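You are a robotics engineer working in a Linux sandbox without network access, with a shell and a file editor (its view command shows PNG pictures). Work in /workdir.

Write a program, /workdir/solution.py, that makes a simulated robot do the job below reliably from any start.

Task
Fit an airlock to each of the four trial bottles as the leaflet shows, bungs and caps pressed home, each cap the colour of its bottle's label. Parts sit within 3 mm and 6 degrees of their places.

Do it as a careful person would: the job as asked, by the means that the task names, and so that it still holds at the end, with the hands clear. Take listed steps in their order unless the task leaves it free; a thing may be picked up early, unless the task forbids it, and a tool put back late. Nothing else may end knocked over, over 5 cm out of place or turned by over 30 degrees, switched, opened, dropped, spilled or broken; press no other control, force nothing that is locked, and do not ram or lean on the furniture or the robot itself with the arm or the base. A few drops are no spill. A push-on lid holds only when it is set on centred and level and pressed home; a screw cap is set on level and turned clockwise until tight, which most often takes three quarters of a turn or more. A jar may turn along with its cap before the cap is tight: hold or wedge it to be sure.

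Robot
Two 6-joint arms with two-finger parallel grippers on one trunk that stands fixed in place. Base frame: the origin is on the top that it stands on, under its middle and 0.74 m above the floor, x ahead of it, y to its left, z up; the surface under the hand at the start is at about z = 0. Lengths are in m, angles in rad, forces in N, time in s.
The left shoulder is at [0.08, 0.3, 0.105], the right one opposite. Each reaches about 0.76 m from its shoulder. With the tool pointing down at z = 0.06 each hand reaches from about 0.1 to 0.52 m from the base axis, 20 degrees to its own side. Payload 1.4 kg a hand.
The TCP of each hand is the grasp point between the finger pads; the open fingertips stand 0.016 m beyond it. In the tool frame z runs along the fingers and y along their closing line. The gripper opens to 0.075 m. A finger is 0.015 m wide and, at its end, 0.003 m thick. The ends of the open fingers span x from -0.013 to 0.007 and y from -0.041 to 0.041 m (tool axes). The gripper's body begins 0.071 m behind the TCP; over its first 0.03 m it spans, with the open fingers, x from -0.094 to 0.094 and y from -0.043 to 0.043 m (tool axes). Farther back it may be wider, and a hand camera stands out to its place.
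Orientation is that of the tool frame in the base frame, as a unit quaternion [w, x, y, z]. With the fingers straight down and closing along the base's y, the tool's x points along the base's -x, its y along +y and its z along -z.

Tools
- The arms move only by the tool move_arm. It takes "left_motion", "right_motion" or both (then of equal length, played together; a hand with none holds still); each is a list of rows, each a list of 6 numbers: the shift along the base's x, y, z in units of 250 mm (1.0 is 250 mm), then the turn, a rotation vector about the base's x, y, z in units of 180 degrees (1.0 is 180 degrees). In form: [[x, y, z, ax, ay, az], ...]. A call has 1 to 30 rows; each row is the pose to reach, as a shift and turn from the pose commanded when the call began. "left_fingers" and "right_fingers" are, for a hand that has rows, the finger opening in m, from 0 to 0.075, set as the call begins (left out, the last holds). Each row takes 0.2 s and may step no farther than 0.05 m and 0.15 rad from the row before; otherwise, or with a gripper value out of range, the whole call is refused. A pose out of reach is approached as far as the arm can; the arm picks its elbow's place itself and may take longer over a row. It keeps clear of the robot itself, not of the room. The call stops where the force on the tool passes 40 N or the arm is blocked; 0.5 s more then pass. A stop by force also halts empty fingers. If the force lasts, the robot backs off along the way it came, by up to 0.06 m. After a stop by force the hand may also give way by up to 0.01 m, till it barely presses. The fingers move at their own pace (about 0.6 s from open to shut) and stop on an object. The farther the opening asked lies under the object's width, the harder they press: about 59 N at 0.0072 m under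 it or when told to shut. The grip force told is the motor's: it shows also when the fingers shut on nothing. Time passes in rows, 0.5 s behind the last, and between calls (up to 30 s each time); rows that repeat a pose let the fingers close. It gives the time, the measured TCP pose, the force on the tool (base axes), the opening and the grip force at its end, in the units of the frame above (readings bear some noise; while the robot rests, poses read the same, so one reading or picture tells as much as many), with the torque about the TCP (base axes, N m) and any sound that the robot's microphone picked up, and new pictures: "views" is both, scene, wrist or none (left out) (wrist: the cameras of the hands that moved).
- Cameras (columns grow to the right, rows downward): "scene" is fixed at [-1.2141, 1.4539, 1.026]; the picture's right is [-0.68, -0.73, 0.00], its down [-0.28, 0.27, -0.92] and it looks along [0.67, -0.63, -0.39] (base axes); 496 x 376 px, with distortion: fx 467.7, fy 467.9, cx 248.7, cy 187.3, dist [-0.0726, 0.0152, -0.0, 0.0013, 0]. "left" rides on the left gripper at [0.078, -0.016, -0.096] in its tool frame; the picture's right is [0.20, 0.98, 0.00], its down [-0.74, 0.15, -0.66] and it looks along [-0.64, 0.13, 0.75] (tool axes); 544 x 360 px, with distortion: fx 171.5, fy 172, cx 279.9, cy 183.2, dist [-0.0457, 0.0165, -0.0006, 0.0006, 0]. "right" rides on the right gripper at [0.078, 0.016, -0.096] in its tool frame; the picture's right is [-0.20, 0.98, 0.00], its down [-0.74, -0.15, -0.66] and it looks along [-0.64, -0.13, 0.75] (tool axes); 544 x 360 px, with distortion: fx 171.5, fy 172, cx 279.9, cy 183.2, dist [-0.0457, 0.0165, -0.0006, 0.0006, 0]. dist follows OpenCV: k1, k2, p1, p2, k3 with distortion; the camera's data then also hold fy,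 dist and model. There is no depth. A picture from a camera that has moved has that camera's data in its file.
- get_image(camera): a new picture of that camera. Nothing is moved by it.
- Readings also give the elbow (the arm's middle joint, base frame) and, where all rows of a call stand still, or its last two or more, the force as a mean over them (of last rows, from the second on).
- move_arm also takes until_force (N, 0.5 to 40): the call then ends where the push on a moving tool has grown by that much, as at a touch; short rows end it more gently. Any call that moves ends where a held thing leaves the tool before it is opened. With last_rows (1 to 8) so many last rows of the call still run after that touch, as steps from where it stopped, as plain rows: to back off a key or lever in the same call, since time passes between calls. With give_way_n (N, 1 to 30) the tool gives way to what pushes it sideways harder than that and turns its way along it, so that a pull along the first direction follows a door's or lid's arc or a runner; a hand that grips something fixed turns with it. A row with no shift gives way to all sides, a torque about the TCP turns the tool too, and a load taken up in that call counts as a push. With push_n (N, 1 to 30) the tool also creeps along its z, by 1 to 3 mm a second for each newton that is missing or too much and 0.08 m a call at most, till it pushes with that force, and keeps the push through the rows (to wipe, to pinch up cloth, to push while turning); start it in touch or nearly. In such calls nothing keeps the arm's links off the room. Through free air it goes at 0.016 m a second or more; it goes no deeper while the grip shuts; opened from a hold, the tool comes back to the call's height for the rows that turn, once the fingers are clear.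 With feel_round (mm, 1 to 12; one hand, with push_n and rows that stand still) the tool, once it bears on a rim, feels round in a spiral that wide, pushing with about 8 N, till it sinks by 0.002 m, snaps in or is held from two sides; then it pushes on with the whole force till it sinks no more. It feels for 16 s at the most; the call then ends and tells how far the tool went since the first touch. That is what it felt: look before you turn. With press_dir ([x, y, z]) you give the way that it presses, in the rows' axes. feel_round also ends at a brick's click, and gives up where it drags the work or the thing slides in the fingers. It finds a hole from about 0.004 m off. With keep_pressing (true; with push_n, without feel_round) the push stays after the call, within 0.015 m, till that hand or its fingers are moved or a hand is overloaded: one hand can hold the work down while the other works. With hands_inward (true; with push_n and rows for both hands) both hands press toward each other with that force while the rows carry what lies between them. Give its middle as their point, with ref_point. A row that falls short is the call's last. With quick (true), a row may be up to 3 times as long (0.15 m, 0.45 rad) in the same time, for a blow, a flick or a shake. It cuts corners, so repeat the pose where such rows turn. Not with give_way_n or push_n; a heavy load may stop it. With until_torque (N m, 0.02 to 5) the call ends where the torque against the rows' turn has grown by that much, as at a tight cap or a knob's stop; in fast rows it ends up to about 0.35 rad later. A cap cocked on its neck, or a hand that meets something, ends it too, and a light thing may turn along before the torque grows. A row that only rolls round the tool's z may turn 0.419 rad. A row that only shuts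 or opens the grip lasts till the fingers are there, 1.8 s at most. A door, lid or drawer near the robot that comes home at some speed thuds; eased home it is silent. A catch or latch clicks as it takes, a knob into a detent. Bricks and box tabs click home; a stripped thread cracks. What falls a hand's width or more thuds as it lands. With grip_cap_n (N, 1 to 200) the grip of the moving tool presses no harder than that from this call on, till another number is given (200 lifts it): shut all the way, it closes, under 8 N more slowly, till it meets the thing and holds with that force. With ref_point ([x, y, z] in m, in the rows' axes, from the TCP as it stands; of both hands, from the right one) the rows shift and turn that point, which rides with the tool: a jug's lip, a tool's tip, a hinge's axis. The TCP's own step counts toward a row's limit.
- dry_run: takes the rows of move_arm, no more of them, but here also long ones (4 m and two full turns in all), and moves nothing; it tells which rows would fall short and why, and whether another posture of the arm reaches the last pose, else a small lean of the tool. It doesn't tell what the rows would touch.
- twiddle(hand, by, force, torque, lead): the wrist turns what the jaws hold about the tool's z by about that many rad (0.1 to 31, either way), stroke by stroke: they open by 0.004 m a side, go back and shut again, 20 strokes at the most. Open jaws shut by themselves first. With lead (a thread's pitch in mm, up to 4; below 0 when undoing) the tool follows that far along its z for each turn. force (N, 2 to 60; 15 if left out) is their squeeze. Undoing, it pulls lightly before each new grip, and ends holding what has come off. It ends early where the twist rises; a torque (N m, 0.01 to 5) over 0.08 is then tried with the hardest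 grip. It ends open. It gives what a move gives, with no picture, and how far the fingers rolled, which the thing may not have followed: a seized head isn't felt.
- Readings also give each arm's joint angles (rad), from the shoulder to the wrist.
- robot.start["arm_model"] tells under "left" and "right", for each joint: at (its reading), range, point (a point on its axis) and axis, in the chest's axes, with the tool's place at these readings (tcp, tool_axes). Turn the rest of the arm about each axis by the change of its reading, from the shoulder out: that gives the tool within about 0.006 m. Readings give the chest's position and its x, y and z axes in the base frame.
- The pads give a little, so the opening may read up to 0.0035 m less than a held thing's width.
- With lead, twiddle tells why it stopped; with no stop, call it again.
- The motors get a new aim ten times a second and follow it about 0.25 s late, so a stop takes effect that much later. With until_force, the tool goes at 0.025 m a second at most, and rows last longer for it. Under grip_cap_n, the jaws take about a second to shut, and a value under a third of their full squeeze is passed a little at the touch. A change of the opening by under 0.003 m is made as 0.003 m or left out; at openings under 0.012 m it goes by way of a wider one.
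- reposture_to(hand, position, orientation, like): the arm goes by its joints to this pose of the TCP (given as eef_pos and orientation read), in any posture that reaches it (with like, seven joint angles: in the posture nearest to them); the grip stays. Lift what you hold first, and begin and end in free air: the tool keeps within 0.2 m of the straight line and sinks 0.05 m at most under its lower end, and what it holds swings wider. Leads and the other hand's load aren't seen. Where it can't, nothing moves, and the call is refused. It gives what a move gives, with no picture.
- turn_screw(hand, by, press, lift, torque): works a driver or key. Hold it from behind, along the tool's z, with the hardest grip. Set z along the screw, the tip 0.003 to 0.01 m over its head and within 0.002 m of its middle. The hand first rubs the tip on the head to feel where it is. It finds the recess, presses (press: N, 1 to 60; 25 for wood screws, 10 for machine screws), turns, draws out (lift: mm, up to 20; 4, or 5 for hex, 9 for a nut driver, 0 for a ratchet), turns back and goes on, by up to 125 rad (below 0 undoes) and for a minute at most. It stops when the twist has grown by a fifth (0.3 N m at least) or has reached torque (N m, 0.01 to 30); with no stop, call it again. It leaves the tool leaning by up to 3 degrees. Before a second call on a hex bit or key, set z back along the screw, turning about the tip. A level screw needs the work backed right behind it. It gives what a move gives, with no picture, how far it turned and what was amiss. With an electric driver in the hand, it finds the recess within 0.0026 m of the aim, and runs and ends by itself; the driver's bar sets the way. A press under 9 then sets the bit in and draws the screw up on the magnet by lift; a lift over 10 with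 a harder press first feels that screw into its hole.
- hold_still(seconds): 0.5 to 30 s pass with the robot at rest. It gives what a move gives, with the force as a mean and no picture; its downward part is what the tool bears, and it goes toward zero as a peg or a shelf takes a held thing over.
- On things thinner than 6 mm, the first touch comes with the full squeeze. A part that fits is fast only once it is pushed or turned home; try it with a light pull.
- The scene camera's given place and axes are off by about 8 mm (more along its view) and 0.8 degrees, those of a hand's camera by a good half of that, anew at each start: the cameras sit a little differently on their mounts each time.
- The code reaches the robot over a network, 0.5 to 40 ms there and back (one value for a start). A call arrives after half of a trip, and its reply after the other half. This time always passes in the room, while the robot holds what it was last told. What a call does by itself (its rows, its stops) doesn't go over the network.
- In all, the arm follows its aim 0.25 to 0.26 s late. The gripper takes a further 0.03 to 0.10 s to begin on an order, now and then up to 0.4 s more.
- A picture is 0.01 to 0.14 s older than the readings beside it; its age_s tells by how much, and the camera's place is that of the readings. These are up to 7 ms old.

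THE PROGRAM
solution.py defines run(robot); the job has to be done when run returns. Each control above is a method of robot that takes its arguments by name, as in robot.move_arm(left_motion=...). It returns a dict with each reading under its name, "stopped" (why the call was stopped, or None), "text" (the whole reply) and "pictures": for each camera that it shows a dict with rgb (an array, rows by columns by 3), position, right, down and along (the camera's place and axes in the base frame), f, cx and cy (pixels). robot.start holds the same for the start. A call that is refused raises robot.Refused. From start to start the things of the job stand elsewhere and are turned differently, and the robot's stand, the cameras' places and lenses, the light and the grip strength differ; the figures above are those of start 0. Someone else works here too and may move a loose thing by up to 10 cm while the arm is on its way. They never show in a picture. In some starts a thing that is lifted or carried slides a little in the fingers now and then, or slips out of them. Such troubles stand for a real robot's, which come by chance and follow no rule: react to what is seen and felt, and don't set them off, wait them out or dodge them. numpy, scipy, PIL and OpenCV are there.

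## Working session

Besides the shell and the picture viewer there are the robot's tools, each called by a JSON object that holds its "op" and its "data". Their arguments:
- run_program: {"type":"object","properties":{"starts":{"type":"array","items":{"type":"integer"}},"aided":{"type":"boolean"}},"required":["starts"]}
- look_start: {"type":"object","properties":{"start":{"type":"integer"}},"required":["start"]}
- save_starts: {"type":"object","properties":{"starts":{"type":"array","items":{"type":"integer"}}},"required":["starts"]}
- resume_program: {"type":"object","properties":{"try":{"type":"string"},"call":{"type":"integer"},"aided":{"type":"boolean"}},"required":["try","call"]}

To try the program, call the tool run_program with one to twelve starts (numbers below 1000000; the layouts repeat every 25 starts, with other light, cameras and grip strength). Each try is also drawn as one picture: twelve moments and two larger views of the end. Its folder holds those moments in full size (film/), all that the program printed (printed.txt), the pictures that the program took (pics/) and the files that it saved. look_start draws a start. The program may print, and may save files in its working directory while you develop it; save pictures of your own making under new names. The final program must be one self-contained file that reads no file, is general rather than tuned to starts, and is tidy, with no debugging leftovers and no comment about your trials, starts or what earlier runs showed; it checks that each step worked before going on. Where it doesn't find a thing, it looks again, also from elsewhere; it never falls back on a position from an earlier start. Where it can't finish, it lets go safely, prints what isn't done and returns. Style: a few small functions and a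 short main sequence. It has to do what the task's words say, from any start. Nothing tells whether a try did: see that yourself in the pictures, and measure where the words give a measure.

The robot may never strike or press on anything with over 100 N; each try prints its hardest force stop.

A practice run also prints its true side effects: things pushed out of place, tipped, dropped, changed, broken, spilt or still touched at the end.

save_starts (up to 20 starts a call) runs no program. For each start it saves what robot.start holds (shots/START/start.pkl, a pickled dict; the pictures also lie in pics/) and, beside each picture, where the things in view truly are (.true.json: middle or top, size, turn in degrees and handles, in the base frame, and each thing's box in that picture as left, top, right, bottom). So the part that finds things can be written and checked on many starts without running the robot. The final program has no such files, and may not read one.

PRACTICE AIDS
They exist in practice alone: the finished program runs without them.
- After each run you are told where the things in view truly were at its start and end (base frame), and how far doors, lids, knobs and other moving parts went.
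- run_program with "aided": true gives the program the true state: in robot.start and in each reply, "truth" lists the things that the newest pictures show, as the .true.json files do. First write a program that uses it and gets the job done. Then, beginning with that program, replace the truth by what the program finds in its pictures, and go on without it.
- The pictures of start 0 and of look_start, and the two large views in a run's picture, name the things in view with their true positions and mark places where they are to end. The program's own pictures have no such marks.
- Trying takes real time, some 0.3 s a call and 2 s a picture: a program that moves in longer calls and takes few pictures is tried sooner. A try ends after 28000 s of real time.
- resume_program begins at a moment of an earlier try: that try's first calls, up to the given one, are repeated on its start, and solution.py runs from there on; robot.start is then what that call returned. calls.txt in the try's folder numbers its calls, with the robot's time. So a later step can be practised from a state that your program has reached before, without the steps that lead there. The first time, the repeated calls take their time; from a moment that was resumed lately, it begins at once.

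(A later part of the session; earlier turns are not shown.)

View /workdir/tmp/m.png

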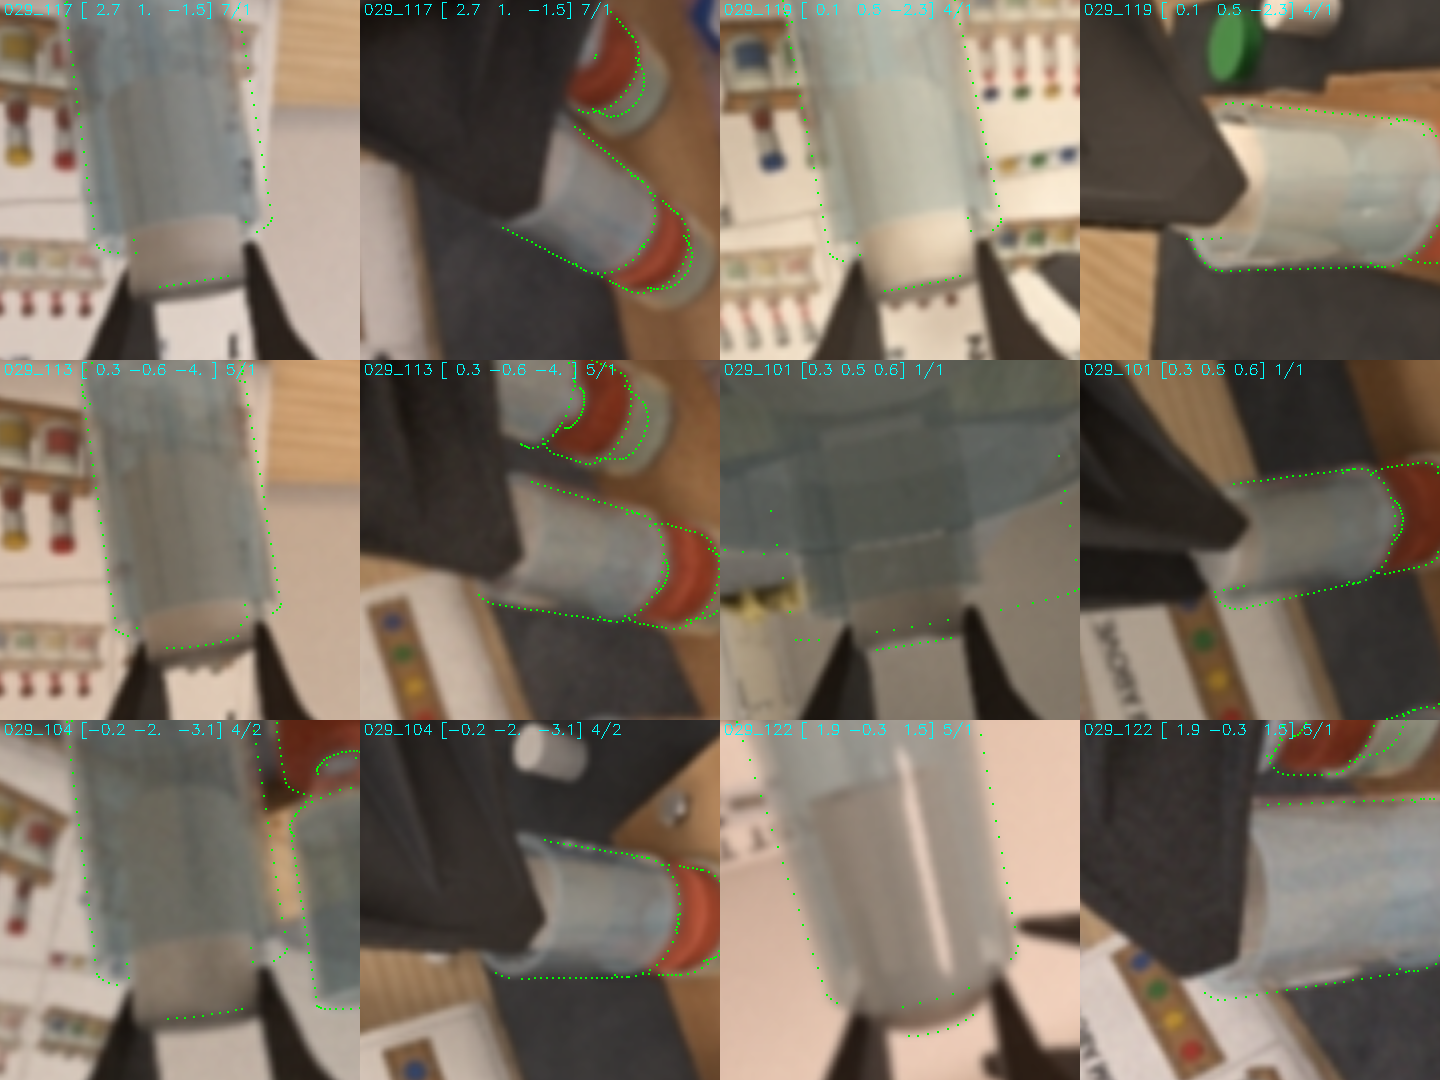

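```bash
cd /workdir && wc -l src/* && cat src/a_geometry.py src/b_shapes.py src/c_vision.py src/d_parts.py
```

```text
  129 src/a_geometry.py
  125 src/b_shapes.py
  220 src/c_vision.py
  231 src/d_parts.py
  210 src/e_arms.py
   46 src/f_routes.py
   27 src/g_survey.py
  108 src/h_grasps.py
  135 src/i_bench.py
  274 src/j_skills.py
   22 src/k_main.py
 1527 total
import itertools
from contextlib import suppress
from copy import copy

import cv2
import numpy as np
from scipy.linalg import block_diag
from scipy.spatial.transform import Rotation

# ---------------------------------------------------------------------------- geometry

UP = np.array([0.0, 0.0, 1.0])
RANDOM = np.random.default_rng(0)


def length(v):
    return np.linalg.norm(v, axis=-1)


def unit(v):
    return v / (length(v)[..., None] + 1e-12)


def dot(a, b):
    return np.sum(a * b, axis=-1)


def turn(vector):
    """Rotation matrices of rotation vectors."""
    vector = np.asarray(vector, float)
    return Rotation.from_rotvec(vector.reshape(-1, 3)).as_matrix().reshape(vector.shape + (3,))


def turn_vector(rotation):
    return Rotation.from_matrix(rotation.reshape(-1, 3, 3)).as_rotvec().reshape(rotation.shape[:-1])


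def frame(place, rotation=np.eye(3)):
    """Poses as 4 x 4 matrices. Like all helpers here, it also takes stacks."""
    place = np.asarray(place, float)
    pose = np.zeros(np.broadcast_shapes(place.shape[:-1], rotation.shape[:-2]) + (4, 4))
    pose[..., :3, :3], pose[..., :3, 3], pose[..., 3, 3] = rotation, place, 1
    return pose


def frame_along(place, axis):
    """A pose whose z is the given axis."""
    axis = unit(np.asarray(axis, float))
    x = unit(np.cross(np.where(np.abs(axis[..., 1:2]) < 0.8, [0, 1, 0], [1, 0, 0]), axis))
    return frame(place, np.stack([x, np.cross(axis, x), axis], -1))


def inverse(pose):
    return np.linalg.inv(pose)


def carry(pose, points):
    return points @ pose[..., :3, :3].swapaxes(-1, -2) + pose[..., None, :3, 3]


def nudged(pose, step):
    """The pose shifted by step[:3] and turned about its own origin by step[3:], in outer axes."""
    step = np.asarray(step, float)
    return frame(pose[..., :3, 3] + step[..., :3], turn(step[..., 3:]) @ pose[..., :3, :3])


def shifted(pose, by):
    return frame(pose[..., :3, 3] + by, pose[..., :3, :3])


def step_between(a, b):
    """The step that nudges pose a to pose b."""
    rotation = b[..., :3, :3] @ a[..., :3, :3].swapaxes(-1, -2)
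    return np.concatenate([b[..., :3, 3] - a[..., :3, 3], turn_vector(rotation)], -1)


def hand_rotation(yaw, pitch):
    """Fingers down, then leant forward by pitch, then swung about the vertical by yaw."""
    yaw, pitch = np.asarray(yaw, float)[..., None], np.asarray(pitch, float)[..., None]
    return turn(yaw * UP) @ turn((np.pi - pitch) * [0, 1, 0])


# ---------------------------------------------------------------------------- an arm's links

LINKS = np.array([[0, 0, 0], [0.02, 0, 0.105], [0, 0, 0.264], [-0.06, 0, 0.245], [0, 0, 0.074], [0, 0, 0]])
AXES = np.array([[0, 0, 1], [0, 1, 0], [0, 1, 0], [0, 1, 0], [1, 0, 0], [0, 0, 1]])
TOOL = np.array([0.044, 0, 0.1663])
JOINT_LOW = np.array([-2.2, -1.535, 0.5, -1.535, -1.535, -2.059])
JOINT_HIGH = np.array([2.2, 2.059, 3.054, 1.535, 1.535, 2.059])


def link_frames(joints):
    """The frames of the six links and of the tool, seen from the arm's foot."""
    frames, pose = [], np.eye(4)
    for i in range(6):
        pose = pose @ frame(LINKS[i], turn(joints[..., i, None] * AXES[i]))
        frames.append(pose)
    return np.stack(frames + [pose @ frame(TOOL)], -3)


def tool_at(joints):
    return link_frames(joints)[..., 6, :, :]


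def joints_for(tool):
    """The elbow-up joint angles for tool poses seen from the arm's foot; nan beyond its reach."""
    rotation = tool[..., :3, :3]
    wrist = tool[..., :3, 3] - rotation @ TOOL
    heading = np.arctan2(wrist[..., 1], wrist[..., 0])
    local = turn(-heading[..., None] * UP) @ rotation
    pitch = np.arctan2(local[..., 0, 2], local[..., 2, 2]) % (2 * np.pi)
    side = -np.arcsin(np.clip(local[..., 1, 2], -1, 1))
    roll = np.arctan2(local[..., 1, 0], local[..., 1, 1])
    out = length(wrist[..., :2]) - LINKS[4, 2] * np.sin(pitch) - LINKS[1, 0]
    up = wrist[..., 2] - LINKS[4, 2] * np.cos(pitch) - LINKS[1, 2]
    upper, fore = length(LINKS[2:4])
    cosine = (out ** 2 + up ** 2 - upper ** 2 - fore ** 2) / (2 * upper * fore)
    bend = np.arccos(np.where(np.abs(cosine) < 0.98, cosine, np.nan))
    shoulder = np.arctan2(out, up) - np.arctan2(fore * np.sin(bend), upper + fore * np.cos(bend))
    elbow = bend - np.arctan2(LINKS[3, 0], LINKS[3, 2])
    return np.stack([heading, shoulder, elbow, pitch - shoulder - elbow, side, roll], -1)


def joint_slack(joints):
    """How far the joints are from a limit, or the wrist from passing over the foot; negative out of reach."""
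    leans = np.cumsum(joints[..., 1:4], -1)
    outward = LINKS[1, 0] + np.sin(leans) @ LINKS[2:5, 2] + np.cos(leans) @ LINKS[2:5, 0]
    slack = np.minimum(joints - JOINT_LOW, JOINT_HIGH - joints).min(-1)
    return np.nan_to_num(np.minimum(slack, 4 * (outward - 0.05)), nan=-1)
# ---------------------------------------------------------------------------- shapes


class Shape:
    """Solids (centre, half sizes, round or not) and edge samples (point, direction, two face normals)."""

    def __init__(self, solids, edges):
        self.solids = np.reshape(solids, (-1, 7)).astype(float)
        self.edges = np.reshape(edges, (-1, 4, 3)).astype(float)

    def __add__(self, other):
        return Shape(np.vstack([self.solids, other.solids]), np.vstack([self.edges, other.edges]))


def box(half_x, half_y, bottom, top, x=0.0, y=0.0):
    centre = np.array([x, y, (bottom + top) / 2])
    half, edges = np.array([half_x, half_y, (top - bottom) / 2]), []
    for i in range(3):
        along, a, b = np.roll(np.eye(3), i, 0)
        steps = np.arange(0.002 - half @ along, half @ along, 0.006)
        edges += [[centre + half * (u + v) + t * along, along, u, v] for u in (a, -a) for v in (b, -b) for t in steps]
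    return Shape([*centre, *half, 0], edges)


def cone(bottom, top, bottom_radius, top_radius=None, sides=40):
    top_radius = top_radius or bottom_radius

    def spoke(i):
        return np.array([np.cos(2 * np.pi * i / sides), np.sin(2 * np.pi * i / sides), 0])

    def face(i):
        return unit(spoke(i) * (top - bottom) + UP * (bottom_radius - top_radius))

    edges = []
    for i in range(sides):
        low, high = bottom_radius * spoke(i) + bottom * UP, top_radius * spoke(i) + top * UP
        around = np.cross(UP, spoke(i))
        edges += [[low, around, face(i), -UP], [high, around, face(i), UP]]
        edges += [[low + t * unit(high - low), unit(high - low), face(i - 0.5), face(i + 0.5)]
                  for t in np.arange(0.001, length(high - low), 0.0025 if top_radius > 0.005 else 0.001)]
    radius = (bottom_radius + top_radius) / 2
    return Shape([0, 0, (bottom + top) / 2, radius, radius, (top - bottom) / 2, 1], edges)


class Thing:
    """A shape at a pose, with the name of the colour that it shows."""

    def __init__(self, shape, pose, colour=None):
        self.shape, self.pose, self.colour = shape, pose, colour

    @property
    def place(self):
        return self.pose[:3, 3]

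    @property
    def axis(self):
        return self.pose[:3, 2]

    def contour(self, eye):
        """Where its surface turns away from the eye: points, their directions and outward normals."""
        edges = self.shape.edges @ self.pose[:3, :3].T
        sight = edges[:, 0] + self.place - eye
        on = (dot(edges[:, 2], sight) > 0) != (dot(edges[:, 3], sight) > 0)
        edges, outward = edges[on], unit(np.cross(edges[on, 1], sight[on]))
        return eye + sight[on], edges[:, 1], outward * np.sign(dot(outward, edges[:, 2] + edges[:, 3]))[:, None]


class Scene:
    """The solids of some things, for distances and lines of sight."""

    def __init__(self, things):
        self.inward = inverse(np.concatenate([t.pose @ frame(t.shape.solids[:, :3]) for t in things]))
        solids = np.concatenate([t.shape.solids for t in things])
        self.half, self.round = solids[:, 3:6], solids[:, 6] > 0

    def gaps(self, centres, radii=0.0):
        """Each ball's distance from the nearest solid: negative for an overlap, 0.03 at the most."""
        flat, radii = centres.reshape(-1, 3), np.broadcast_to(radii, centres.shape[:-1]).ravel()
        nearest = radii + 0.03
        for inward, half, is_round in zip(self.inward, self.half, self.round):
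            local = np.abs(inward[:3, :3] @ flat.T + inward[:3, 3:])
            near = np.nonzero((local - half[:, None]).max(0) < nearest)[0]
            beyond = local[:, near].T - half
            if is_round:
                beyond = np.c_[np.hypot(*local[:2, near]) - half[0], beyond[:, 2]]
            gap = length(np.maximum(beyond, 0)) + np.minimum(beyond.max(1), 0)
            nearest[near] = np.minimum(nearest[near], gap)
        return (nearest - radii).reshape(centres.shape[:-1])

    def hides(self, eye, points):
        """Which points lie behind a solid, seen from the eye."""
        start = carry(self.inward, eye[None])
        way, half = carry(self.inward, points) - start + 1e-9, self.half[:, None] - 0.0012
        first, last = (-start - np.sign(way) * half) / way, (-start + np.sign(way) * half) / way
        square = dot(way[..., :2], way[..., :2])
        middle = -dot(start[..., :2], way[..., :2]) / square
        chord = middle ** 2 - (dot(start[..., :2], start[..., :2]) - half[..., 0] ** 2) / square
        chord = np.sign(chord) * np.sqrt(np.abs(chord))
        first[self.round, :, :2] = (middle - chord)[self.round, :, None]
        last[self.round, :, :2] = (middle + chord)[self.round, :, None]
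        return (np.maximum(first.max(-1), 0) < np.minimum(last.min(-1), 1)).any(0)


# ---------------------------------------------------------------------------- the workplace
# Places are in the board's frame: from the middle of the mat, on the table, x away from the robot.

MAT_HALF, MAT_TOP = np.array([0.16, 0.38]), 0.009
BLOCK_HALF, BLOCK_TOP = 0.049, 0.036
LEAFLET_HALF = 0.209
NECKS = np.array([[-0.06, y, 0.146] for y in (0.12, 0.04, -0.04, -0.12)])

MAT = Thing(box(*MAT_HALF, 0, MAT_TOP), np.eye(4), "not wood")
RACK = Thing(box(0.046, 0.175, MAT_TOP, 0.021) + box(0.028, 0.175, 0.114, 0.122), frame([-0.06, 0, 0]), "wood")
BLOCK = Thing(box(BLOCK_HALF, BLOCK_HALF, MAT_TOP, BLOCK_TOP), frame([0.075, 0.26, 0]), "wood")
BOTTLE_NECKS = [Thing(cone(-0.021, 0, 0.018), frame(neck), "not wood") for neck in NECKS]
LANDMARKS = [MAT, RACK, BLOCK, *BOTTLE_NECKS]
TABLE = Thing(box(1, 1, -0.2, 0), np.eye(4))
WALLS = Thing(box(0.2, 1, 0, 1, x=0.57) + box(1, 0.2, 0, 1, y=-0.85), np.eye(4))
FURNITURE = LANDMARKS + [
    TABLE,
    WALLS,
    *(Thing(cone(-0.125, -0.04, 0.034), frame(neck)) for neck in NECKS),                    # bottles
    *(Thing(cone(0.02, 0.127, 0.007), frame([-0.06, y, 0])) for y in (-0.165, 0.165)),      # the rack's posts
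]
LEAFLET = Thing(box(0.07, LEAFLET_HALF + 0.002, 0, 0.305, x=0.07), frame([0.178, 0, 0], turn([0, 0.53, 0])))
# ---------------------------------------------------------------------------- pictures


def ramp(value, low, high):
    return np.clip((value - low) / (high - low), 0, 1)


def pick_pixels(image, pixels):
    pixels = pixels.astype(np.float32).reshape(-1, pixels.shape[-2], 2)
    return cv2.remap(image, pixels, None, cv2.INTER_LINEAR, borderMode=cv2.BORDER_REPLICATE)


class View:
    """A hand camera's picture, with the camera's true pose as far as it is known."""

    def __init__(self, picture, joints, pose, table=None):
        self.image = cv2.GaussianBlur(picture["rgb"].astype(np.float32), (0, 0), 0.7)
        self.focus, self.centre = np.array([picture["f"], picture["fy"]]), np.array([picture["cx"], picture["cy"]])
        self.distortion, self.joints, self.pose = picture["dist"], joints, pose
        self.free = np.ones(self.image.shape[:2], np.uint8)
        self.maps, self.table_colour = {}, table

    @property
    def eye(self):
        return self.pose[:3, 3]

    def project(self, points):
        local = (points - self.eye) @ self.pose[:3, :3]
        flat = local[..., :2] / np.maximum(local[..., 2:], 1e-3)
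        k1, k2, p1, p2, _ = self.distortion
        square = np.minimum(dot(flat, flat), 6)[..., None]
        scale = 1 + k1 * square + k2 * square ** 2 + 2 * (flat @ [p2, p1])[..., None]
        return self.focus * (flat * scale + square * [p2, p1]) + self.centre

    def shows(self, pixels):
        """Which pixels lie in the picture and clear of the camera's own hand."""
        corner = np.array(self.free.shape[::-1]) - 3
        column, row = np.moveaxis(np.clip(pixels, 0, corner).astype(int), -1, 0)
        return ((pixels > 2) & (pixels < corner)).all(-1) & (self.free[row, column] > 0)

    def sees(self, points, scene):
        seen = self.shows(self.project(points))
        seen[seen] = ~scene.hides(self.eye, points[seen])
        return seen

    def likeness(self, colour):
        if colour not in self.maps:
            self.maps[colour] = colour_map(self, colour).astype(np.float32)
        return self.maps[colour]


def colour_map(view, colour):
    """How much each pixel looks like a material, judged against the colour of the table."""
    if colour in ("wood", "not wood"):
        wood = ramp(view.image[..., 0] - 0.8 * view.image[..., 2], 10, 80)
        return wood if colour == "wood" else 1 - wood
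    relative = (view.image + 8) / (view.table_colour + 8)
    red, light, blue = np.moveaxis(np.log(relative), -1, 0)
    red, blue = red - light, blue - light
    crimson = ramp(blue + 0.3 * red, 0.15, 0.27)
    pale = ramp(relative @ [-0.69, 0, 1], 0.33, 0.62) * ramp(blue - red, 0.75, 0.6)
    return {"bung": lambda: ramp(red + blue, 0.17, 0.35) * ramp(red, 0.1, 0.3) * (1 - crimson),
            "body": lambda: ramp(red, -0.42, -0.32) * (ramp(relative @ [-3.15, 2.63, 1.11], 0, 1.2)
                                                       + 0.3 * pale * ramp(red, -0.05, -0.22)),
            "cup": lambda: ramp(red, -0.3, -0.16) * ramp(red, 0.2, 0) * (0.8 * pale * ramp(blue - red, 0.05, 0.2)
                                                                         + 0.2 * ramp(light, -0.6, -0.2)),
            "red": lambda: ramp(red + blue, 0.35, 0.55) * crimson,
            "yellow": lambda: ramp(blue, -0.25, -0.5) * ramp(red, 0.3, 0.15) * ramp(red, -0.4, -0.2),
            "green": lambda: ramp(red, -0.28, -0.45) * ramp(blue, 0.15, 0),
            "blue": lambda: ramp(blue, 0.33, 0.48) * ramp(red, -0.15, -0.3)}[colour]()


def table_colour(views, scene):
    spots = np.mgrid[-0.25:0.3:0.02, -0.56:0.52:0.02, 0:1].reshape(3, -1).T + 0.002 * UP
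    spots = spots[(np.abs(spots[:, :2]) > MAT_HALF + 0.02).any(1)]
    return np.median(np.vstack([pick_pixels(view.image, view.project(spots))[0, view.sees(spots, scene)]
                                for view in views]), 0)


def find_leaflet(views, scene):
< truncated lines 348-455 >
...0.01, 0:1].reshape(3, -1).T
        wood, seen = 0, 0
        for view in views:
            pixels = view.project(middles[:, None] + band)
            shown = view.shows(pixels)
            wood, seen = wood + shown * pick_pixels(view.likeness("wood"), pixels), seen + shown
        outside, inside = np.split((wood - seen * np.sum(wood) / np.sum(seen)) / (seen + 1), 2, axis=1)
        self.rough_foot = shifted(self.rough_foot, -middles[np.argmax((outside - inside).sum(1))])
        for view in views:
            view.pose = self.camera(view.joints)

    def fit(self, views, marks, scene, reaches, keep=True):
        """Take in the views, narrowing the search for edges step by step, and correct their poses."""
        for reach in reaches:
            evidence = [edge_evidence(view, marks, scene, reach, view.eye) for view in views]
            fresh = [(view.joints, view.pose, *softened(weight, -pull, PLAY))
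                     for view, (weight, pull) in zip(views, evidence)]
            self.solve(self.records + fresh)
            for view, (joints, pose, weight, pull) in zip(views, fresh):
                step = step_between(pose, self.camera(joints))
                view.pose = nudged(pose, step + PLAY ** 2 * (pull - weight @ step))
        self.records += fresh * keep

    def solve(self, records):
        joints, poses, weights, pulls = map(np.array, zip(*records))
        errors, steps = self.errors, []
        for change in np.vstack([np.zeros(18), 1e-5 * np.eye(18)]):
            self.errors = errors + change
            steps.append(step_between(poses, self.camera(joints)))
        slopes = np.moveaxis((np.array(steps[1:]) - steps[0]) / 1e-5, 0, 1)
        weight = (slopes @ weights @ slopes.swapaxes(1, 2)).sum(0) + np.diag(ERROR_SPREAD ** -2)
        pull = (slopes @ (pulls[..., None] - weights @ steps[0][..., None])).sum(0)[:, 0]
        self.errors = errors + np.linalg.solve(weight, pull - errors / ERROR_SPREAD ** 2)
# ---------------------------------------------------------------------------- the parts


class Kind:
    """A kind of part, with z up as it is fitted and lengths in mm.

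    sections: bottom, top and their radii. grips: heights down to which the fingers reach, with the radii there.
    seat: height of its middle over the neck as it is let go. entry: how far it goes in to get there.
    squeeze and push: the forces, in N, to hold it and to bring it home.
    """

    def __init__(self, name, sections, grips, seat, entry, squeeze, push):
        sections = np.array(sections) / 1000
        self.grips, self.seat, self.entry = np.array(grips) / 1000, seat / 1000, entry / 1000
        self.squeeze, self.push = squeeze, push
        self.name, self.shape = name, sum((cone(*s) for s in sections[1:]), cone(*sections[0]))
        rims = np.c_[sections[:, :2].ravel(), sections[:, 2:].ravel()]
        self.half_length, self.radius = rims.max(0)
        heights = np.linspace(-1, 1, int(self.half_length / 0.003) + 2) * (self.half_length - 0.002)
        radii = np.interp(heights, *rims.T)
        self.balls, self.weight_height = np.c_[np.outer(heights, UP), radii], heights @ radii / radii.sum()
        self.balls[:, 3] = np.minimum(radii, self.half_length - np.abs(heights) + 0.006)
        self.skin = np.array([[r * np.cos(t), r * np.sin(t), h] for h, r in [*rims, *zip(heights, radii)]
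                              for t in np.linspace(0, 2 * np.pi, 20, endpoint=False)])
        self.outlines = np.array([self.outline_from(angle) for angle in np.radians(np.arange(5, 180, 10))])

    def outline_from(self, angle, count=48):
        """Evenly spread points and normals of the outline, for an eye that far from z toward x."""
        eye, thing = 0.25 * np.array([np.sin(angle), 0, np.cos(angle)]), Thing(self.shape, np.eye(4))
        points, _, outward = thing.contour(eye)
        outer = ~Scene([thing]).hides(eye, eye + 2 * (points + 0.0015 * outward - eye))
        points, outward = points[outer], outward[outer]
        rays, chosen = unit(points - eye), [0]
        while len(chosen) < count:
            chosen.append(np.argmin((rays @ rays[chosen].T).max(1)))
        return points[chosen], outward[chosen]


BUNG = Kind("bung", [(-15.5, 0, 11.2, 14), (0, 15.5, 16.3, 16.3)],
            grips=[(6, 16.3), (-8, 16.3)], seat=0, entry=15.5, squeeze=20, push=25)
BODY = Kind("body", [(-46, -20, 4, 4), (-20, -15, 7, 7), (-15, -5, 7, 17), (-5, 46, 17, 17)],
            grips=[(2, 17), (18, 17), (35, 17), (-40, 4)], seat=35.3, entry=26, squeeze=30, push=10)
CUP = Kind("cup", [(-19, 19, 11, 11)],
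           grips=[(12, 11), (0, 11), (-12, 11)], seat=71, entry=31, squeeze=12, push=0)
CAP = Kind("cap", [(-7.5, 7.5, 20.3, 20.3)],
           grips=[(-5, 20.3)], seat=78, entry=11, squeeze=28, push=25)
CAP_COLOURS = ("red", "yellow", "green", "blue")
ALL_PARTS = [(BUNG, "bung"), (BODY, "body"), (CUP, "cup")] * 4 + [(CAP, colour) for colour in CAP_COLOURS]


class Part(Thing):
    def __init__(self, kind, pose, colour):
        super().__init__(kind.shape, pose, colour)
        self.kind, self.sure = kind, True


def ground_height(points, block=True, inset=0.0):
    x, y = points[..., 0], points[..., 1]
    on_mat = (np.abs(x) < MAT_HALF[0] - inset) & (np.abs(y) < MAT_HALF[1] - inset)
    on_block = (np.maximum(np.abs(x - BLOCK.place[0]), np.abs(y - BLOCK.place[1])) < BLOCK_HALF) & block
    return np.where(on_block, BLOCK_TOP, MAT_TOP * on_mat)


def resting(kind, poses):
    """The poses, raised or lowered until the part touches the ground.

    A body's stem stands in the block's holes. At the mat's edge there is leeway: a cup that fell off it lies
    up against it, and a level cap may jut out over it by half.
    """
    points, rise = carry(poses, kind.skin), poses[..., 2, 2, None]
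    inset = 0.004 * (kind is CUP) * (np.abs(rise) < 0.5) - 0.006 * (kind is CAP) * (rise > 0.99)
    ground = ground_height(points, (kind is not BODY) | (rise < 0.95), inset)
    return shifted(poses, (ground - points[..., 2]).max(-1)[..., None] * UP)


def toppled(kind, poses):
    """The resting poses, tilted until the part's weight sinks no farther."""
    tilts = np.pad([[0, 0]] + [[np.cos(t), np.sin(t)] for t in np.arange(8) * np.pi / 4], [(0, 0), (3, 1)])
    for angle in [0.05] * 12 + [0.025, 0.012, 0.006]:
        tries = resting(kind, nudged(poses[:, None], angle * tilts))
        heights = tries[..., 2, 3] + kind.weight_height * tries[..., 2, 2] + 0.001 * angle * length(tilts)
        poses = tries[np.arange(len(poses)), heights.argmin(1)]
    return poses


def view_weights(views, place, scene):
    """How much each view can tell about a place; the six best count."""
    weights = np.array([view.sees(place[None], scene)[0] * ramp(length(view.eye - place), 0.6, 0.15) ** 2
                        for view in views])
    return weights * (weights >= np.sort(weights)[-6:][0])


def borders(kind, poses, view, fringe):
    """Pixels just inside and just outside the outline of each pose, and which of them the view shows."""
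    places, axes = poses[:, :3, 3], poses[:, :3, 2]
    to_eye = unit(view.eye - places)
    side = unit(np.cross(axes, to_eye))
    facing = frame(places, np.stack([np.cross(side, axes), side, axes], -1))
    outlines = kind.outlines[(np.degrees(np.arccos(0.999 * dot(axes, to_eye))) // 10).astype(int)]
    points, outward = carry(facing, outlines[:, 0]), outlines[:, 1] @ facing[:, :3, :3].swapaxes(1, 2)
    inside, outside = view.project(points - fringe * outward), view.project(points + fringe * outward)
    return inside, outside, view.shows(inside) & view.shows(outside) & (points[..., 2] > ground_height(points) - 0.003)


def match(part, poses, views, weights, fringe=0.002):
    """How well the part's colour ends within the fringe of each pose's outline: 1 at best, 0 for nothing."""
    score, seen = np.zeros(len(poses)), 0.15
    for view, weight in zip(views, weights):
        if weight > 0:
            inside, outside, shown = borders(part.kind, poses, view, fringe)
            contrast = pick_pixels(view.likeness(part.colour), inside) - pick_pixels(view.likeness(part.colour), outside)
            score = score + weight * (np.tanh(2.5 * contrast) * shown).mean(1)
            seen = seen + weight * shown.mean(1)
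    return score / seen


def edge_match(part, poses, views):
    """How much of each pose's outline runs along edges, whatever lies behind the part."""
    score = 0
    for view in views:
        inside, outside, shown = borders(part.kind, poses, view, 0.0012)
        middle, along = (inside + outside) / 2, (outside - inside) @ [[0, 0.5], [-0.5, 0]]
        across, lengthwise = (length(pick_pixels(view.image, a) - pick_pixels(view.image, b))
                              for a, b in ((inside, outside), (middle - along, middle + along)))
        clarity = np.tanh((across - lengthwise) / (15 + lengthwise))
        clarity *= 0.5 + 0.5 * pick_pixels(view.likeness(part.colour), inside)
        score = score + np.where(shown, clarity, 0.25).mean(1) / len(views)
    return score


def overlap(kind, poses, scene):
    """From 0 to 1: how far the core of a part at each pose runs into other things."""
    core = kind.balls[kind.balls[:, 3] > 0.01, :3]
    return ramp(scene.gaps(carry(poses, core)).min(-1), 0.004, -0.002)


def refine(part, poses, views, scene, tether=0):
    """Give the part the free resting pose, from about these groups of poses, that fits the views best.

    The tether is what each metre from its present place costs. Returns the score.
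    """
    weights = view_weights(views, part.place, scene)
    for count, fringe in zip((12, 8, 5, 4, 3, 2, 1), (0.007, 0.005, 0.004, 0.003, 0.002, 0.002, 0.0015)):
        poses = resting(part.kind, poses)
        scores = match(part, poses.reshape(-1, 4, 4), views, weights, fringe).reshape(poses.shape[:2])
        scores -= overlap(part.kind, poses, scene) + tether * length(poses[..., :3, 3] - part.place)
        order = np.argsort(-scores.max(1))[:count]
        leaders = toppled(part.kind, poses[order, scores.argmax(1)[order]])
        slides = RANDOM.normal(0, fringe, (len(leaders), 40, 6)) * [0.5, 0.5, 0, 0, 0, 20]
        poses = nudged(leaders[:, None], slides * (np.arange(40) > 0)[:, None])
    part.pose = poses[0, 0]
    return scores.max()


def rough_poses(kind, near):
    """Groups of poses about a place, one group for each way that a part may lie or stand."""
    lying = [[np.cos(t), np.sin(t), rise] for t in np.arange(16) * np.pi / 8 for rise in (0, 0.6)]
    axes = [UP] if kind is CAP else [UP, -UP] + lying
    span = np.linspace(-1, 1, 7) * (0.7 * kind.half_length + 0.005)
    return frame_along(near + np.array([[x, y, 0] for x in span for y in span]), np.array(axes)[:, None])


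def colour_votes(colour, grid, views):
    """How much more the views show of the colour at each grid point than round about."""
    votes, seen = 0, 0.15
    for view in views:
        pixels = view.project(grid)
        weight = view.shows(pixels) * ramp(length(grid - view.eye), 0.6, 0.15) ** 2
        votes, seen = votes + weight * pick_pixels(view.likeness(colour), pixels), seen + weight
    return cv2.GaussianBlur(votes / seen, (0, 0), 1) - cv2.GaussianBlur(votes / seen, (0, 0), 5)


def likely_places(kind, colour, views, scene):
    """Free places on the table where the colour stands out, the likeliest first."""
    grid = np.moveaxis(np.mgrid[-0.36:0.35:0.006, -0.62:0.54:0.006, 0:1], 0, -1)[:, :, 0]
    grid[..., 2] = ground_height(grid) + 0.014
    votes = np.max([colour_votes(colour, grid + rise * UP, views) for rise in [0] + [0.04] * (kind is BODY)], 0)
    votes *= scene.gaps(grid) > 0.004
    peaks = (votes == cv2.dilate(votes, np.ones((7, 7)))) & (votes > 0.08)
    return grid[peaks][np.argsort(-votes[peaks])]


def find_parts(wanted, views, known, least_score):
    """As many of the wanted parts (kind, colour) as the views show besides the known things."""
    scene, guesses, found = Scene(known), [], []
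    for kind, colour in dict.fromkeys(wanted):
        tries = 3 * wanted.count((kind, colour)) + (10 if kind in (BODY, CUP) else 2)
        for place in likely_places(kind, colour, views, scene)[:tries]:
            part = Part(kind, frame(place), colour)
            guesses.append((refine(part, rough_poses(kind, place), views, scene), part))
    for score, part in sorted(guesses, key=lambda guess: -guess[0]):
        short = sum(other.colour == part.colour for other in found) < wanted.count((part.kind, part.colour))
        if score > least_score and short and overlap(part.kind, part.pose, Scene(known + found)) < 0.3:
            found.append(part)
    return found


def snap_to_edges(part, view, others):
    """Slide a resting part onto its edges in a view."""
    start, trust = part.pose, np.diag(np.array([0.003, 0.003, 0.0002, 0.01, 0.01, 0.1]) ** -2)
    for reach in (4, 3, 2, 2):
        weight, pull = softened(*edge_evidence(view, [part], Scene(others + [part]), reach, part.place), PLAY / 2)
        part.pose = nudged(part.pose, np.linalg.solve(weight + trust, pull + trust @ step_between(part.pose, start)))


def turn_closed_end_up(part, views, scene):
    """Let a cup's z point to its closed end: the open one darkens toward the eye. Returns how clear that is."""
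    disc = np.array([[x, y, 0] for x in range(-5, 6) for y in range(-5, 6) if x * x + y * y < 27]) / 1000
    evidence = 0.05 * part.axis[2]
    for view, end in itertools.product(views, (1, -1)):
        middle, spots = part.place + end * part.kind.half_length * part.axis, disc @ part.pose[:3, :3].T
        shade = pick_pixels(view.image, view.project(middle + spots))[0].mean(1) + 10
        near = spots @ (view.eye - middle) >= 0
        weight = ramp(end * unit(view.eye - middle) @ part.axis, 0.25, 0.6) * view_weights([view], middle, scene)[0]
        darkening = np.percentile(shade[~near], 90) / np.percentile(shade[near], 10)
        evidence += end * weight * np.clip((1.16 - darkening) / 0.1, -1.5, 1)
    part.pose = frame_along(part.place, part.axis * (1 if evidence >= 0 else -1))
    return abs(evidence)


def read_labels(views, scene):
    """The colours of the bottles' labels, in the order of NECKS."""
    around = np.array([[0.036 * np.cos(t), 0.036 * np.sin(t), -depth]
                       for t in np.arange(0, 2 * np.pi, 0.15) for depth in np.arange(0.05, 0.12, 0.004)])
    shares = np.zeros((len(NECKS), len(CAP_COLOURS)))
    for (i, neck), view in itertools.product(enumerate(NECKS), views):
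        seen = view.sees(neck + around, scene) & (dot(unit(view.eye - neck - around), around * [1, 1, 0]) > 0.018)
        shares[i] += [pick_pixels(view.likeness(c), view.project(neck + around))[0] @ seen for c in CAP_COLOURS]
    shares = (shares + 1) / (shares + 1).sum(0)
    order = max(itertools.permutations(range(len(NECKS))), key=lambda order: shares[range(len(NECKS)), order].sum())
    return [CAP_COLOURS[i] for i in order], shares[range(len(NECKS)), order].min()
```

```bash
cd /workdir && cat src/e_arms.py src/f_routes.py
```

```text
# ---------------------------------------------------------------------------- the arms

WIDE_OPEN = 0.075
FINGER = np.array([[7, 0, 11], [-6, 0, 11], [7, 3, 11], [-6, 3, 11], [7, 0, -80], [7, 28, -62], [7, 28, -82],
                   [-58, 0, -40], [-90, 0, -60], [-90, 28, -80]]) / 1000
PALM = np.array([[x, y, z] for x in (-94, 7) for y in (-46, 46) for z in (-66, -140)]) / 1000

# Balls (x, y, z, radius) that cover a finger, the rest of the hand, and the upper arm, forearm and wrist.
FINGER_BALLS = np.array([[4, 1, 11, 3], [-4, 1, 11, 3], [2, 3, 2, 5], [-9, 3, 1, 5], [0, 6, -11, 7], [-17, 6, -12, 7],
                         [-3, 9, -26, 11], [-28, 8, -27, 11], [-8, 14, -48, 17], [-44, 14, -52, 18],
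                         [-76, 14, -69, 20], [-8, 14, -72, 18]]) / 1000
HAND_BALLS = np.array([[-18, 24, -82, 27], [-18, -24, -82, 27], [-68, 24, -82, 29], [-68, -24, -82, 29],
                       [-44, 0, -120, 37], [-44, 0, -166, 38], [5, 0, -124, 11], [30, 0, -121, 12],
                       [55, 0, -118, 17]]) / 1000
LINK_BALLS = {1: np.array([[0, 0, 190, 45], [0, 0, 264, 58]]) / 1000,
              2: np.array([[-50, 0, 50, 50], [-60, 0, 100, 40], [-60, 0, 150, 40], [-60, 0, 200, 40]]) / 1000,
              3: np.array([[0, 0, 0, 47], [-66, 0, 74, 44], [-40, 0, 30, 38]]) / 1000}
CAMERA_BALL = np.array([0, 0, -0.018, 0.021])
STIFFNESS = np.array([70, 70, 70, 9, 9, 9])     # of the joints, in N m per rad
FOOT = Scene([Thing(cone(0, 0.118, 0.056) + box(0.038, 0.101, 0, 0.06), np.eye(4))])
UPPER_ARM = Scene([Thing(cone(0, 0.264, 0.033), np.eye(4))])


class Trouble(Exception):
    """A step did not go as planned, near this place."""

    def __init__(self, what, place=BLOCK.place):
        super().__init__(what)
        self.place = place * [1, 1, 0] + 0.045 * UP


def eased(count):
    share = np.arange(1, count + 1) / count
    return share * share * (3 - 2 * share)


class Arm:
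    """One arm: its readings, what it holds, and its moves, all in true poses in the board's frame."""

    def __init__(self, robot, side):
        self.robot, self.side, self.other, self.table_colour = robot, side, None, None
        self.shunned = []       # joint angles that the arm has lately failed to get to
        self.load, self.grip, self.radius, self.heard = None, None, 0, ""
        self.foot = np.array([*robot.start["arm_model"][side]["point"][0][:2], 0])
        self.take(robot.start)
        self.aim = self.reading
        picture = robot.start["pictures"][side]
        axes = Rotation.from_matrix(np.transpose([picture[k] for k in ("right", "down", "along")])).as_matrix()
        self.model = Calibration(frame(self.foot), inverse(self.reading) @ frame(picture["position"] - self.foot, axes))

    def take(self, reply):
        rotation = Rotation.from_quat(np.roll(reply[self.side + "_orientation"], -1)).as_matrix()
        self.reading = frame(np.array(reply[self.side + "_eef_pos"]) - self.foot, rotation)
        self.joints, self.opening = joints_for(self.reading), reply[self.side + "_gripper_width"]

    @property
    def tool(self):
        return self.model.tool(self.joints)

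    def send(self, aims, fingers=None, **options):
        """Play aims, given as the arm would read them. Returns why it stopped, if it did."""
        if fingers is not None:
            options[self.side + "_fingers"] = float(np.clip(fingers, 0, WIDE_OPEN))
        for first in range(0, len(aims), 30):
            rows = step_between(self.aim, np.array(aims[first:first + 30])) / np.repeat([0.25, np.pi], 3)
            try:
                reply = self.robot.move_arm(**{self.side + "_motion": rows.tolist()}, **options)
            except self.robot.Refused as refusal:
                return str(refusal)
            self.take(reply)
            self.other.take(reply)
            self.aim, self.heard = aims[first:first + 30][-1], self.heard + str(reply.get("heard", ""))
            stopped = reply["stopped"] or next((reply[key] for key in reply if "out of reach" in key), None)
            if stopped:
                self.aim = self.reading
                return stopped
            if self.load and fingers is None and not self.holds():
                return f"the {self.load.kind.name} has slipped"

    def swing(self, joints, **options):
        """Go straight in joint space."""
        start = joints_for(self.aim)
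        samples = tool_at(start + np.linspace(0, 1, 21)[:, None] * (joints - start))
        steps = step_between(samples[:-1], samples[1:])
        count = int(30 * max(length(steps[:, :3]).max() / 0.04, length(steps[:, 3:]).max() / 0.13)) + 1
        aims = tool_at(start + np.append(eased(count), 1)[:, None] * (joints - start))
        stopped = self.send(aims, **options)
        miss = step_between(self.aim, self.reading)
        self.aim = nudged(self.aim, 0.5 * miss)
        if stopped or length(miss[:3]) > 0.02 or length(miss[3:]) > 0.1:
            self.aim = self.reading
            raise self.held_up(joints, stopped or "it fell short")

    def move(self, aims):
        stopped = self.send(aims)
        if stopped:
            raise self.held_up(self.joints, stopped)

    def held_up(self, joints, why):
        """The trouble to report. The posture is shunned from now on, unless it is only that the load slipped."""
        if not self.load or self.holds():
            self.shunned.append(joints)
        return Trouble(f"the {self.side} arm was held up: {why}", self.tool[:3, 3])

    def step_to(self, tool):
        step = step_between(self.reading, tool_at(np.nan_to_num(self.model.joints(tool), nan=0)))
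        if joint_slack(self.model.joints(tool)) < -0.03:
            raise Trouble(f"the {self.side} arm cannot reach that far")
        return step

    def glide(self, tool, pace=0.012):
        """Go straight to a pose nearby, making up for what the arm misses its aim by at present."""
        step = self.step_to(tool)
        count = int(1.5 * max(length(step[:3]) / pace, length(step[3:]) / 0.1)) + 1
        self.move(nudged(self.aim, np.append(eased(count), 1)[:, None] * step))

    def settle(self, tool, point=np.zeros(3), tolerance=0.0005):
        """Bring a point of the hand right over its place. Friction repeats itself if the hand comes from above."""
        for attempt in range(5):
            miss = carry(tool, point[None])[0] - carry(self.tool, point[None])[0]
            if attempt and length(miss[:2]) < tolerance and abs(miss[2]) < 0.0015:
                return
            aim = nudged(self.aim, self.step_to(tool) * (0.8 if attempt else 1))
            self.move(shifted(aim, np.array([[0.005], [0.005], [0.0025], [0], [0]]) * UP))

    def bent(self, joints, point, force):
        """The aim that makes the soft joints, at these angles, press the point straight down."""
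        links = self.model.links(joints)[..., :6, :, :]
        axes = (links[..., :3, :3] @ AXES[..., None])[..., 0]
        return joints - force * np.cross(axes, point[..., None, :] - links[..., :3, 3])[..., 2] / STIFFNESS

    def press(self, joints, point, force):
        """Returns whether the arm could build up the force."""
        start, end = joints_for(self.aim), self.bent(joints, point, force)
        count = int(np.abs(end - start).max() / 0.03) + 2
        return not self.send(tool_at(start + np.append(eased(count), 1)[:, None] * (end - start)))

    def set_fingers(self, opening, **options):
        self.send([self.aim] * 2, opening, **options)

    def grab(self, part, radius):
        """Close the fingers on a part where it has this radius."""
        self.send([self.aim] * 7, fingers=0, grip_cap_n=part.kind.squeeze)
        self.load, self.grip, self.radius = part, inverse(self.tool) @ part.pose, radius
        self.grip[1, 3] = 0

    def holds(self):
        return -0.009 < self.opening - 2 * self.radius < 0.004 and self.opening > 0.003

    def tip(self):
        """The held part's lower end, in the tool's frame."""
        return self.grip[:3, 3] - self.load.kind.half_length * self.grip[:3, 2]

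    def tool_joints(self, pose):
        """The joint angles that bring the held part to a pose."""
        return self.model.joints(pose @ inverse(self.grip))

    def look(self):
        picture = self.robot.get_image(camera=self.side)["pictures"][self.side]
        view = View(picture, self.joints, self.model.camera(self.joints), self.table_colour)
        self.blank_out(view)
        return view

    def blank_out(self, view):
        """Mark what this hand covers in a view."""
        for corners in (PALM, *((FINGER + [0, self.opening / 2, 0]) * [1, side, 1] for side in (1, -1))):
            hull = cv2.convexHull(view.project(carry(self.tool, corners)).round().astype(np.int32))
            cv2.fillConvexPoly(view.free, hull, 0)
            cv2.polylines(view.free, [hull], True, 0, 4)

    def held(self):
        """The part in the fingers, if any, at its present pose."""
        if self.load:
            self.load.pose = self.tool @ self.grip
        return [self.load] if self.load else []

    def balls(self, links, opening):
        """Centres and radii of balls that cover the arm, given the frames of its links."""
        finger = FINGER_BALLS + [0, opening / 2, 0, 0]
        camera = np.append(carry(self.model.mount, CAMERA_BALL[None, :3]), CAMERA_BALL[3])
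        hand = np.vstack([finger, finger * [1, -1, 1, 1], HAND_BALLS, camera])
        groups = {**LINK_BALLS, 6: hand}
        centres = np.concatenate([carry(links[..., i, :, :], group[:, :3]) for i, group in groups.items()], -2)
        return centres, np.concatenate([group[:, 3] for group in groups.values()])

    def readiness(self, joints):
        """From 0 to 1: how far joint angles are from the arm's limits and from those that it failed to get to."""
        apart = length(np.nan_to_num(joints)[..., None, :] - np.reshape(self.shunned, (-1, 6))).min(-1, initial=1)
        return ramp(joint_slack(joints), 0.03, 0.2) * ramp(apart, 0.1, 0.5)

    def own_room(self, joints, opening):
        """How far the wrist and the hand keep from this arm's foot and upper arm, as the robot reckons it."""
        links, first = link_frames(joints), len(LINK_BALLS[1]) + len(LINK_BALLS[2])
        centres, radii = self.balls(links, opening)
        centres, radii = centres[..., first:, :], radii[first:]
        beside_arm = carry(inverse(links[..., 1, :, :]), centres)
        return np.minimum(FOOT.gaps(centres, radii), UPPER_ARM.gaps(beside_arm, radii)).min(-1)

    def clearance(self, joints, scene):
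        """The least distance of the arm and its load from the scene and from the arm itself."""
        gaps = scene.gaps(*self.balls(self.model.links(joints), self.opening)).min(-1)
        gaps = np.minimum(gaps, self.own_room(joints, self.opening) + 0.008)
        if self.load:
            balls, poses = self.load.kind.balls, self.model.tool(joints) @ self.grip
            gaps = np.minimum(gaps, scene.gaps(carry(poses, balls[:, :3]), balls[:, 3]).min(-1))
        return gaps

    def as_thing(self):
        centres, radii = self.balls(self.model.links(self.joints), self.opening)
        return Thing(Shape(np.c_[centres, np.outer(radii, [1, 1, 0.85]), np.ones(len(radii))], []), np.eye(4))
# ---------------------------------------------------------------------------- routes


def free_lines(arm, starts, ends, scene, margins):
    """Which straight lines in joint space keep their distance; it may be less at their two ends."""
    starts, ends = np.broadcast_arrays(starts, ends)
    span = np.abs(ends - starts) @ [0.45, 0.45, 0.35, 0.25, 0.18, 0.12]
    share = np.linspace(0, 1, int(span.max() / 0.025) + 3)
    along = span[:, None] * share
    needed = np.minimum(margins[0] + 0.08 * along, margins[1] + 0.08 * (span[:, None] - along)).clip(None, 0.018)
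    joints = starts[:, None] + share[:, None] * (ends - starts)[:, None]
    slack = joint_slack(joints)
    within = slack >= np.minimum(slack[:, :1], slack[:, -1:]).clip(None, 0.1) - 0.05
    return (within & (arm.clearance(joints, scene) >= needed)).all(1)


def route(arm, goal, scene):
    """Joint angles to pass on the way to the goal, found among random stops in between; none if it is barred."""
    start = arm.joints
    first, last = arm.clearance(np.array([start, goal]), scene) - 0.002
    if free_lines(arm, start[None], goal, scene, (first, last))[0]:
        return [goal]
    for spread in (0.2, 0.35, 0.6, 0.25, 0.45, 0.8):
        stops = start + RANDOM.uniform(0, 1, (300, 1)) * (goal - start) + RANDOM.normal(0, spread, (300, 6))
        stops = stops.clip(JOINT_LOW + 0.12, JOINT_HIGH - 0.12)
        stops = stops[(arm.clearance(stops, scene) > 0.025) & (joint_slack(stops) > 0.11)]
        stops = stops[np.argsort(length(stops - start) + length(stops - goal))[:60]]
        if not len(stops):
            continue
        early = free_lines(arm, start, stops, scene, (first, 1))
        late = free_lines(arm, stops, goal, scene, (1, last))
        if (early & late).any():
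            return [stops[np.argmax(early & late)], goal]
        for stop in stops[early][:8] if late.any() else []:
            joined = free_lines(arm, stop, stops[late][:12], scene, (1, 1))
            if joined.any():
                return [stop, stops[late][np.argmax(joined)], goal]
    return []


def follow(arm, stops):
    if not stops:
        raise Trouble(f"there is no free way for the {arm.side} arm")
    for joints in stops:
        if np.abs(joints - arm.joints).max() > 0.02:
            arm.swing(joints)
```

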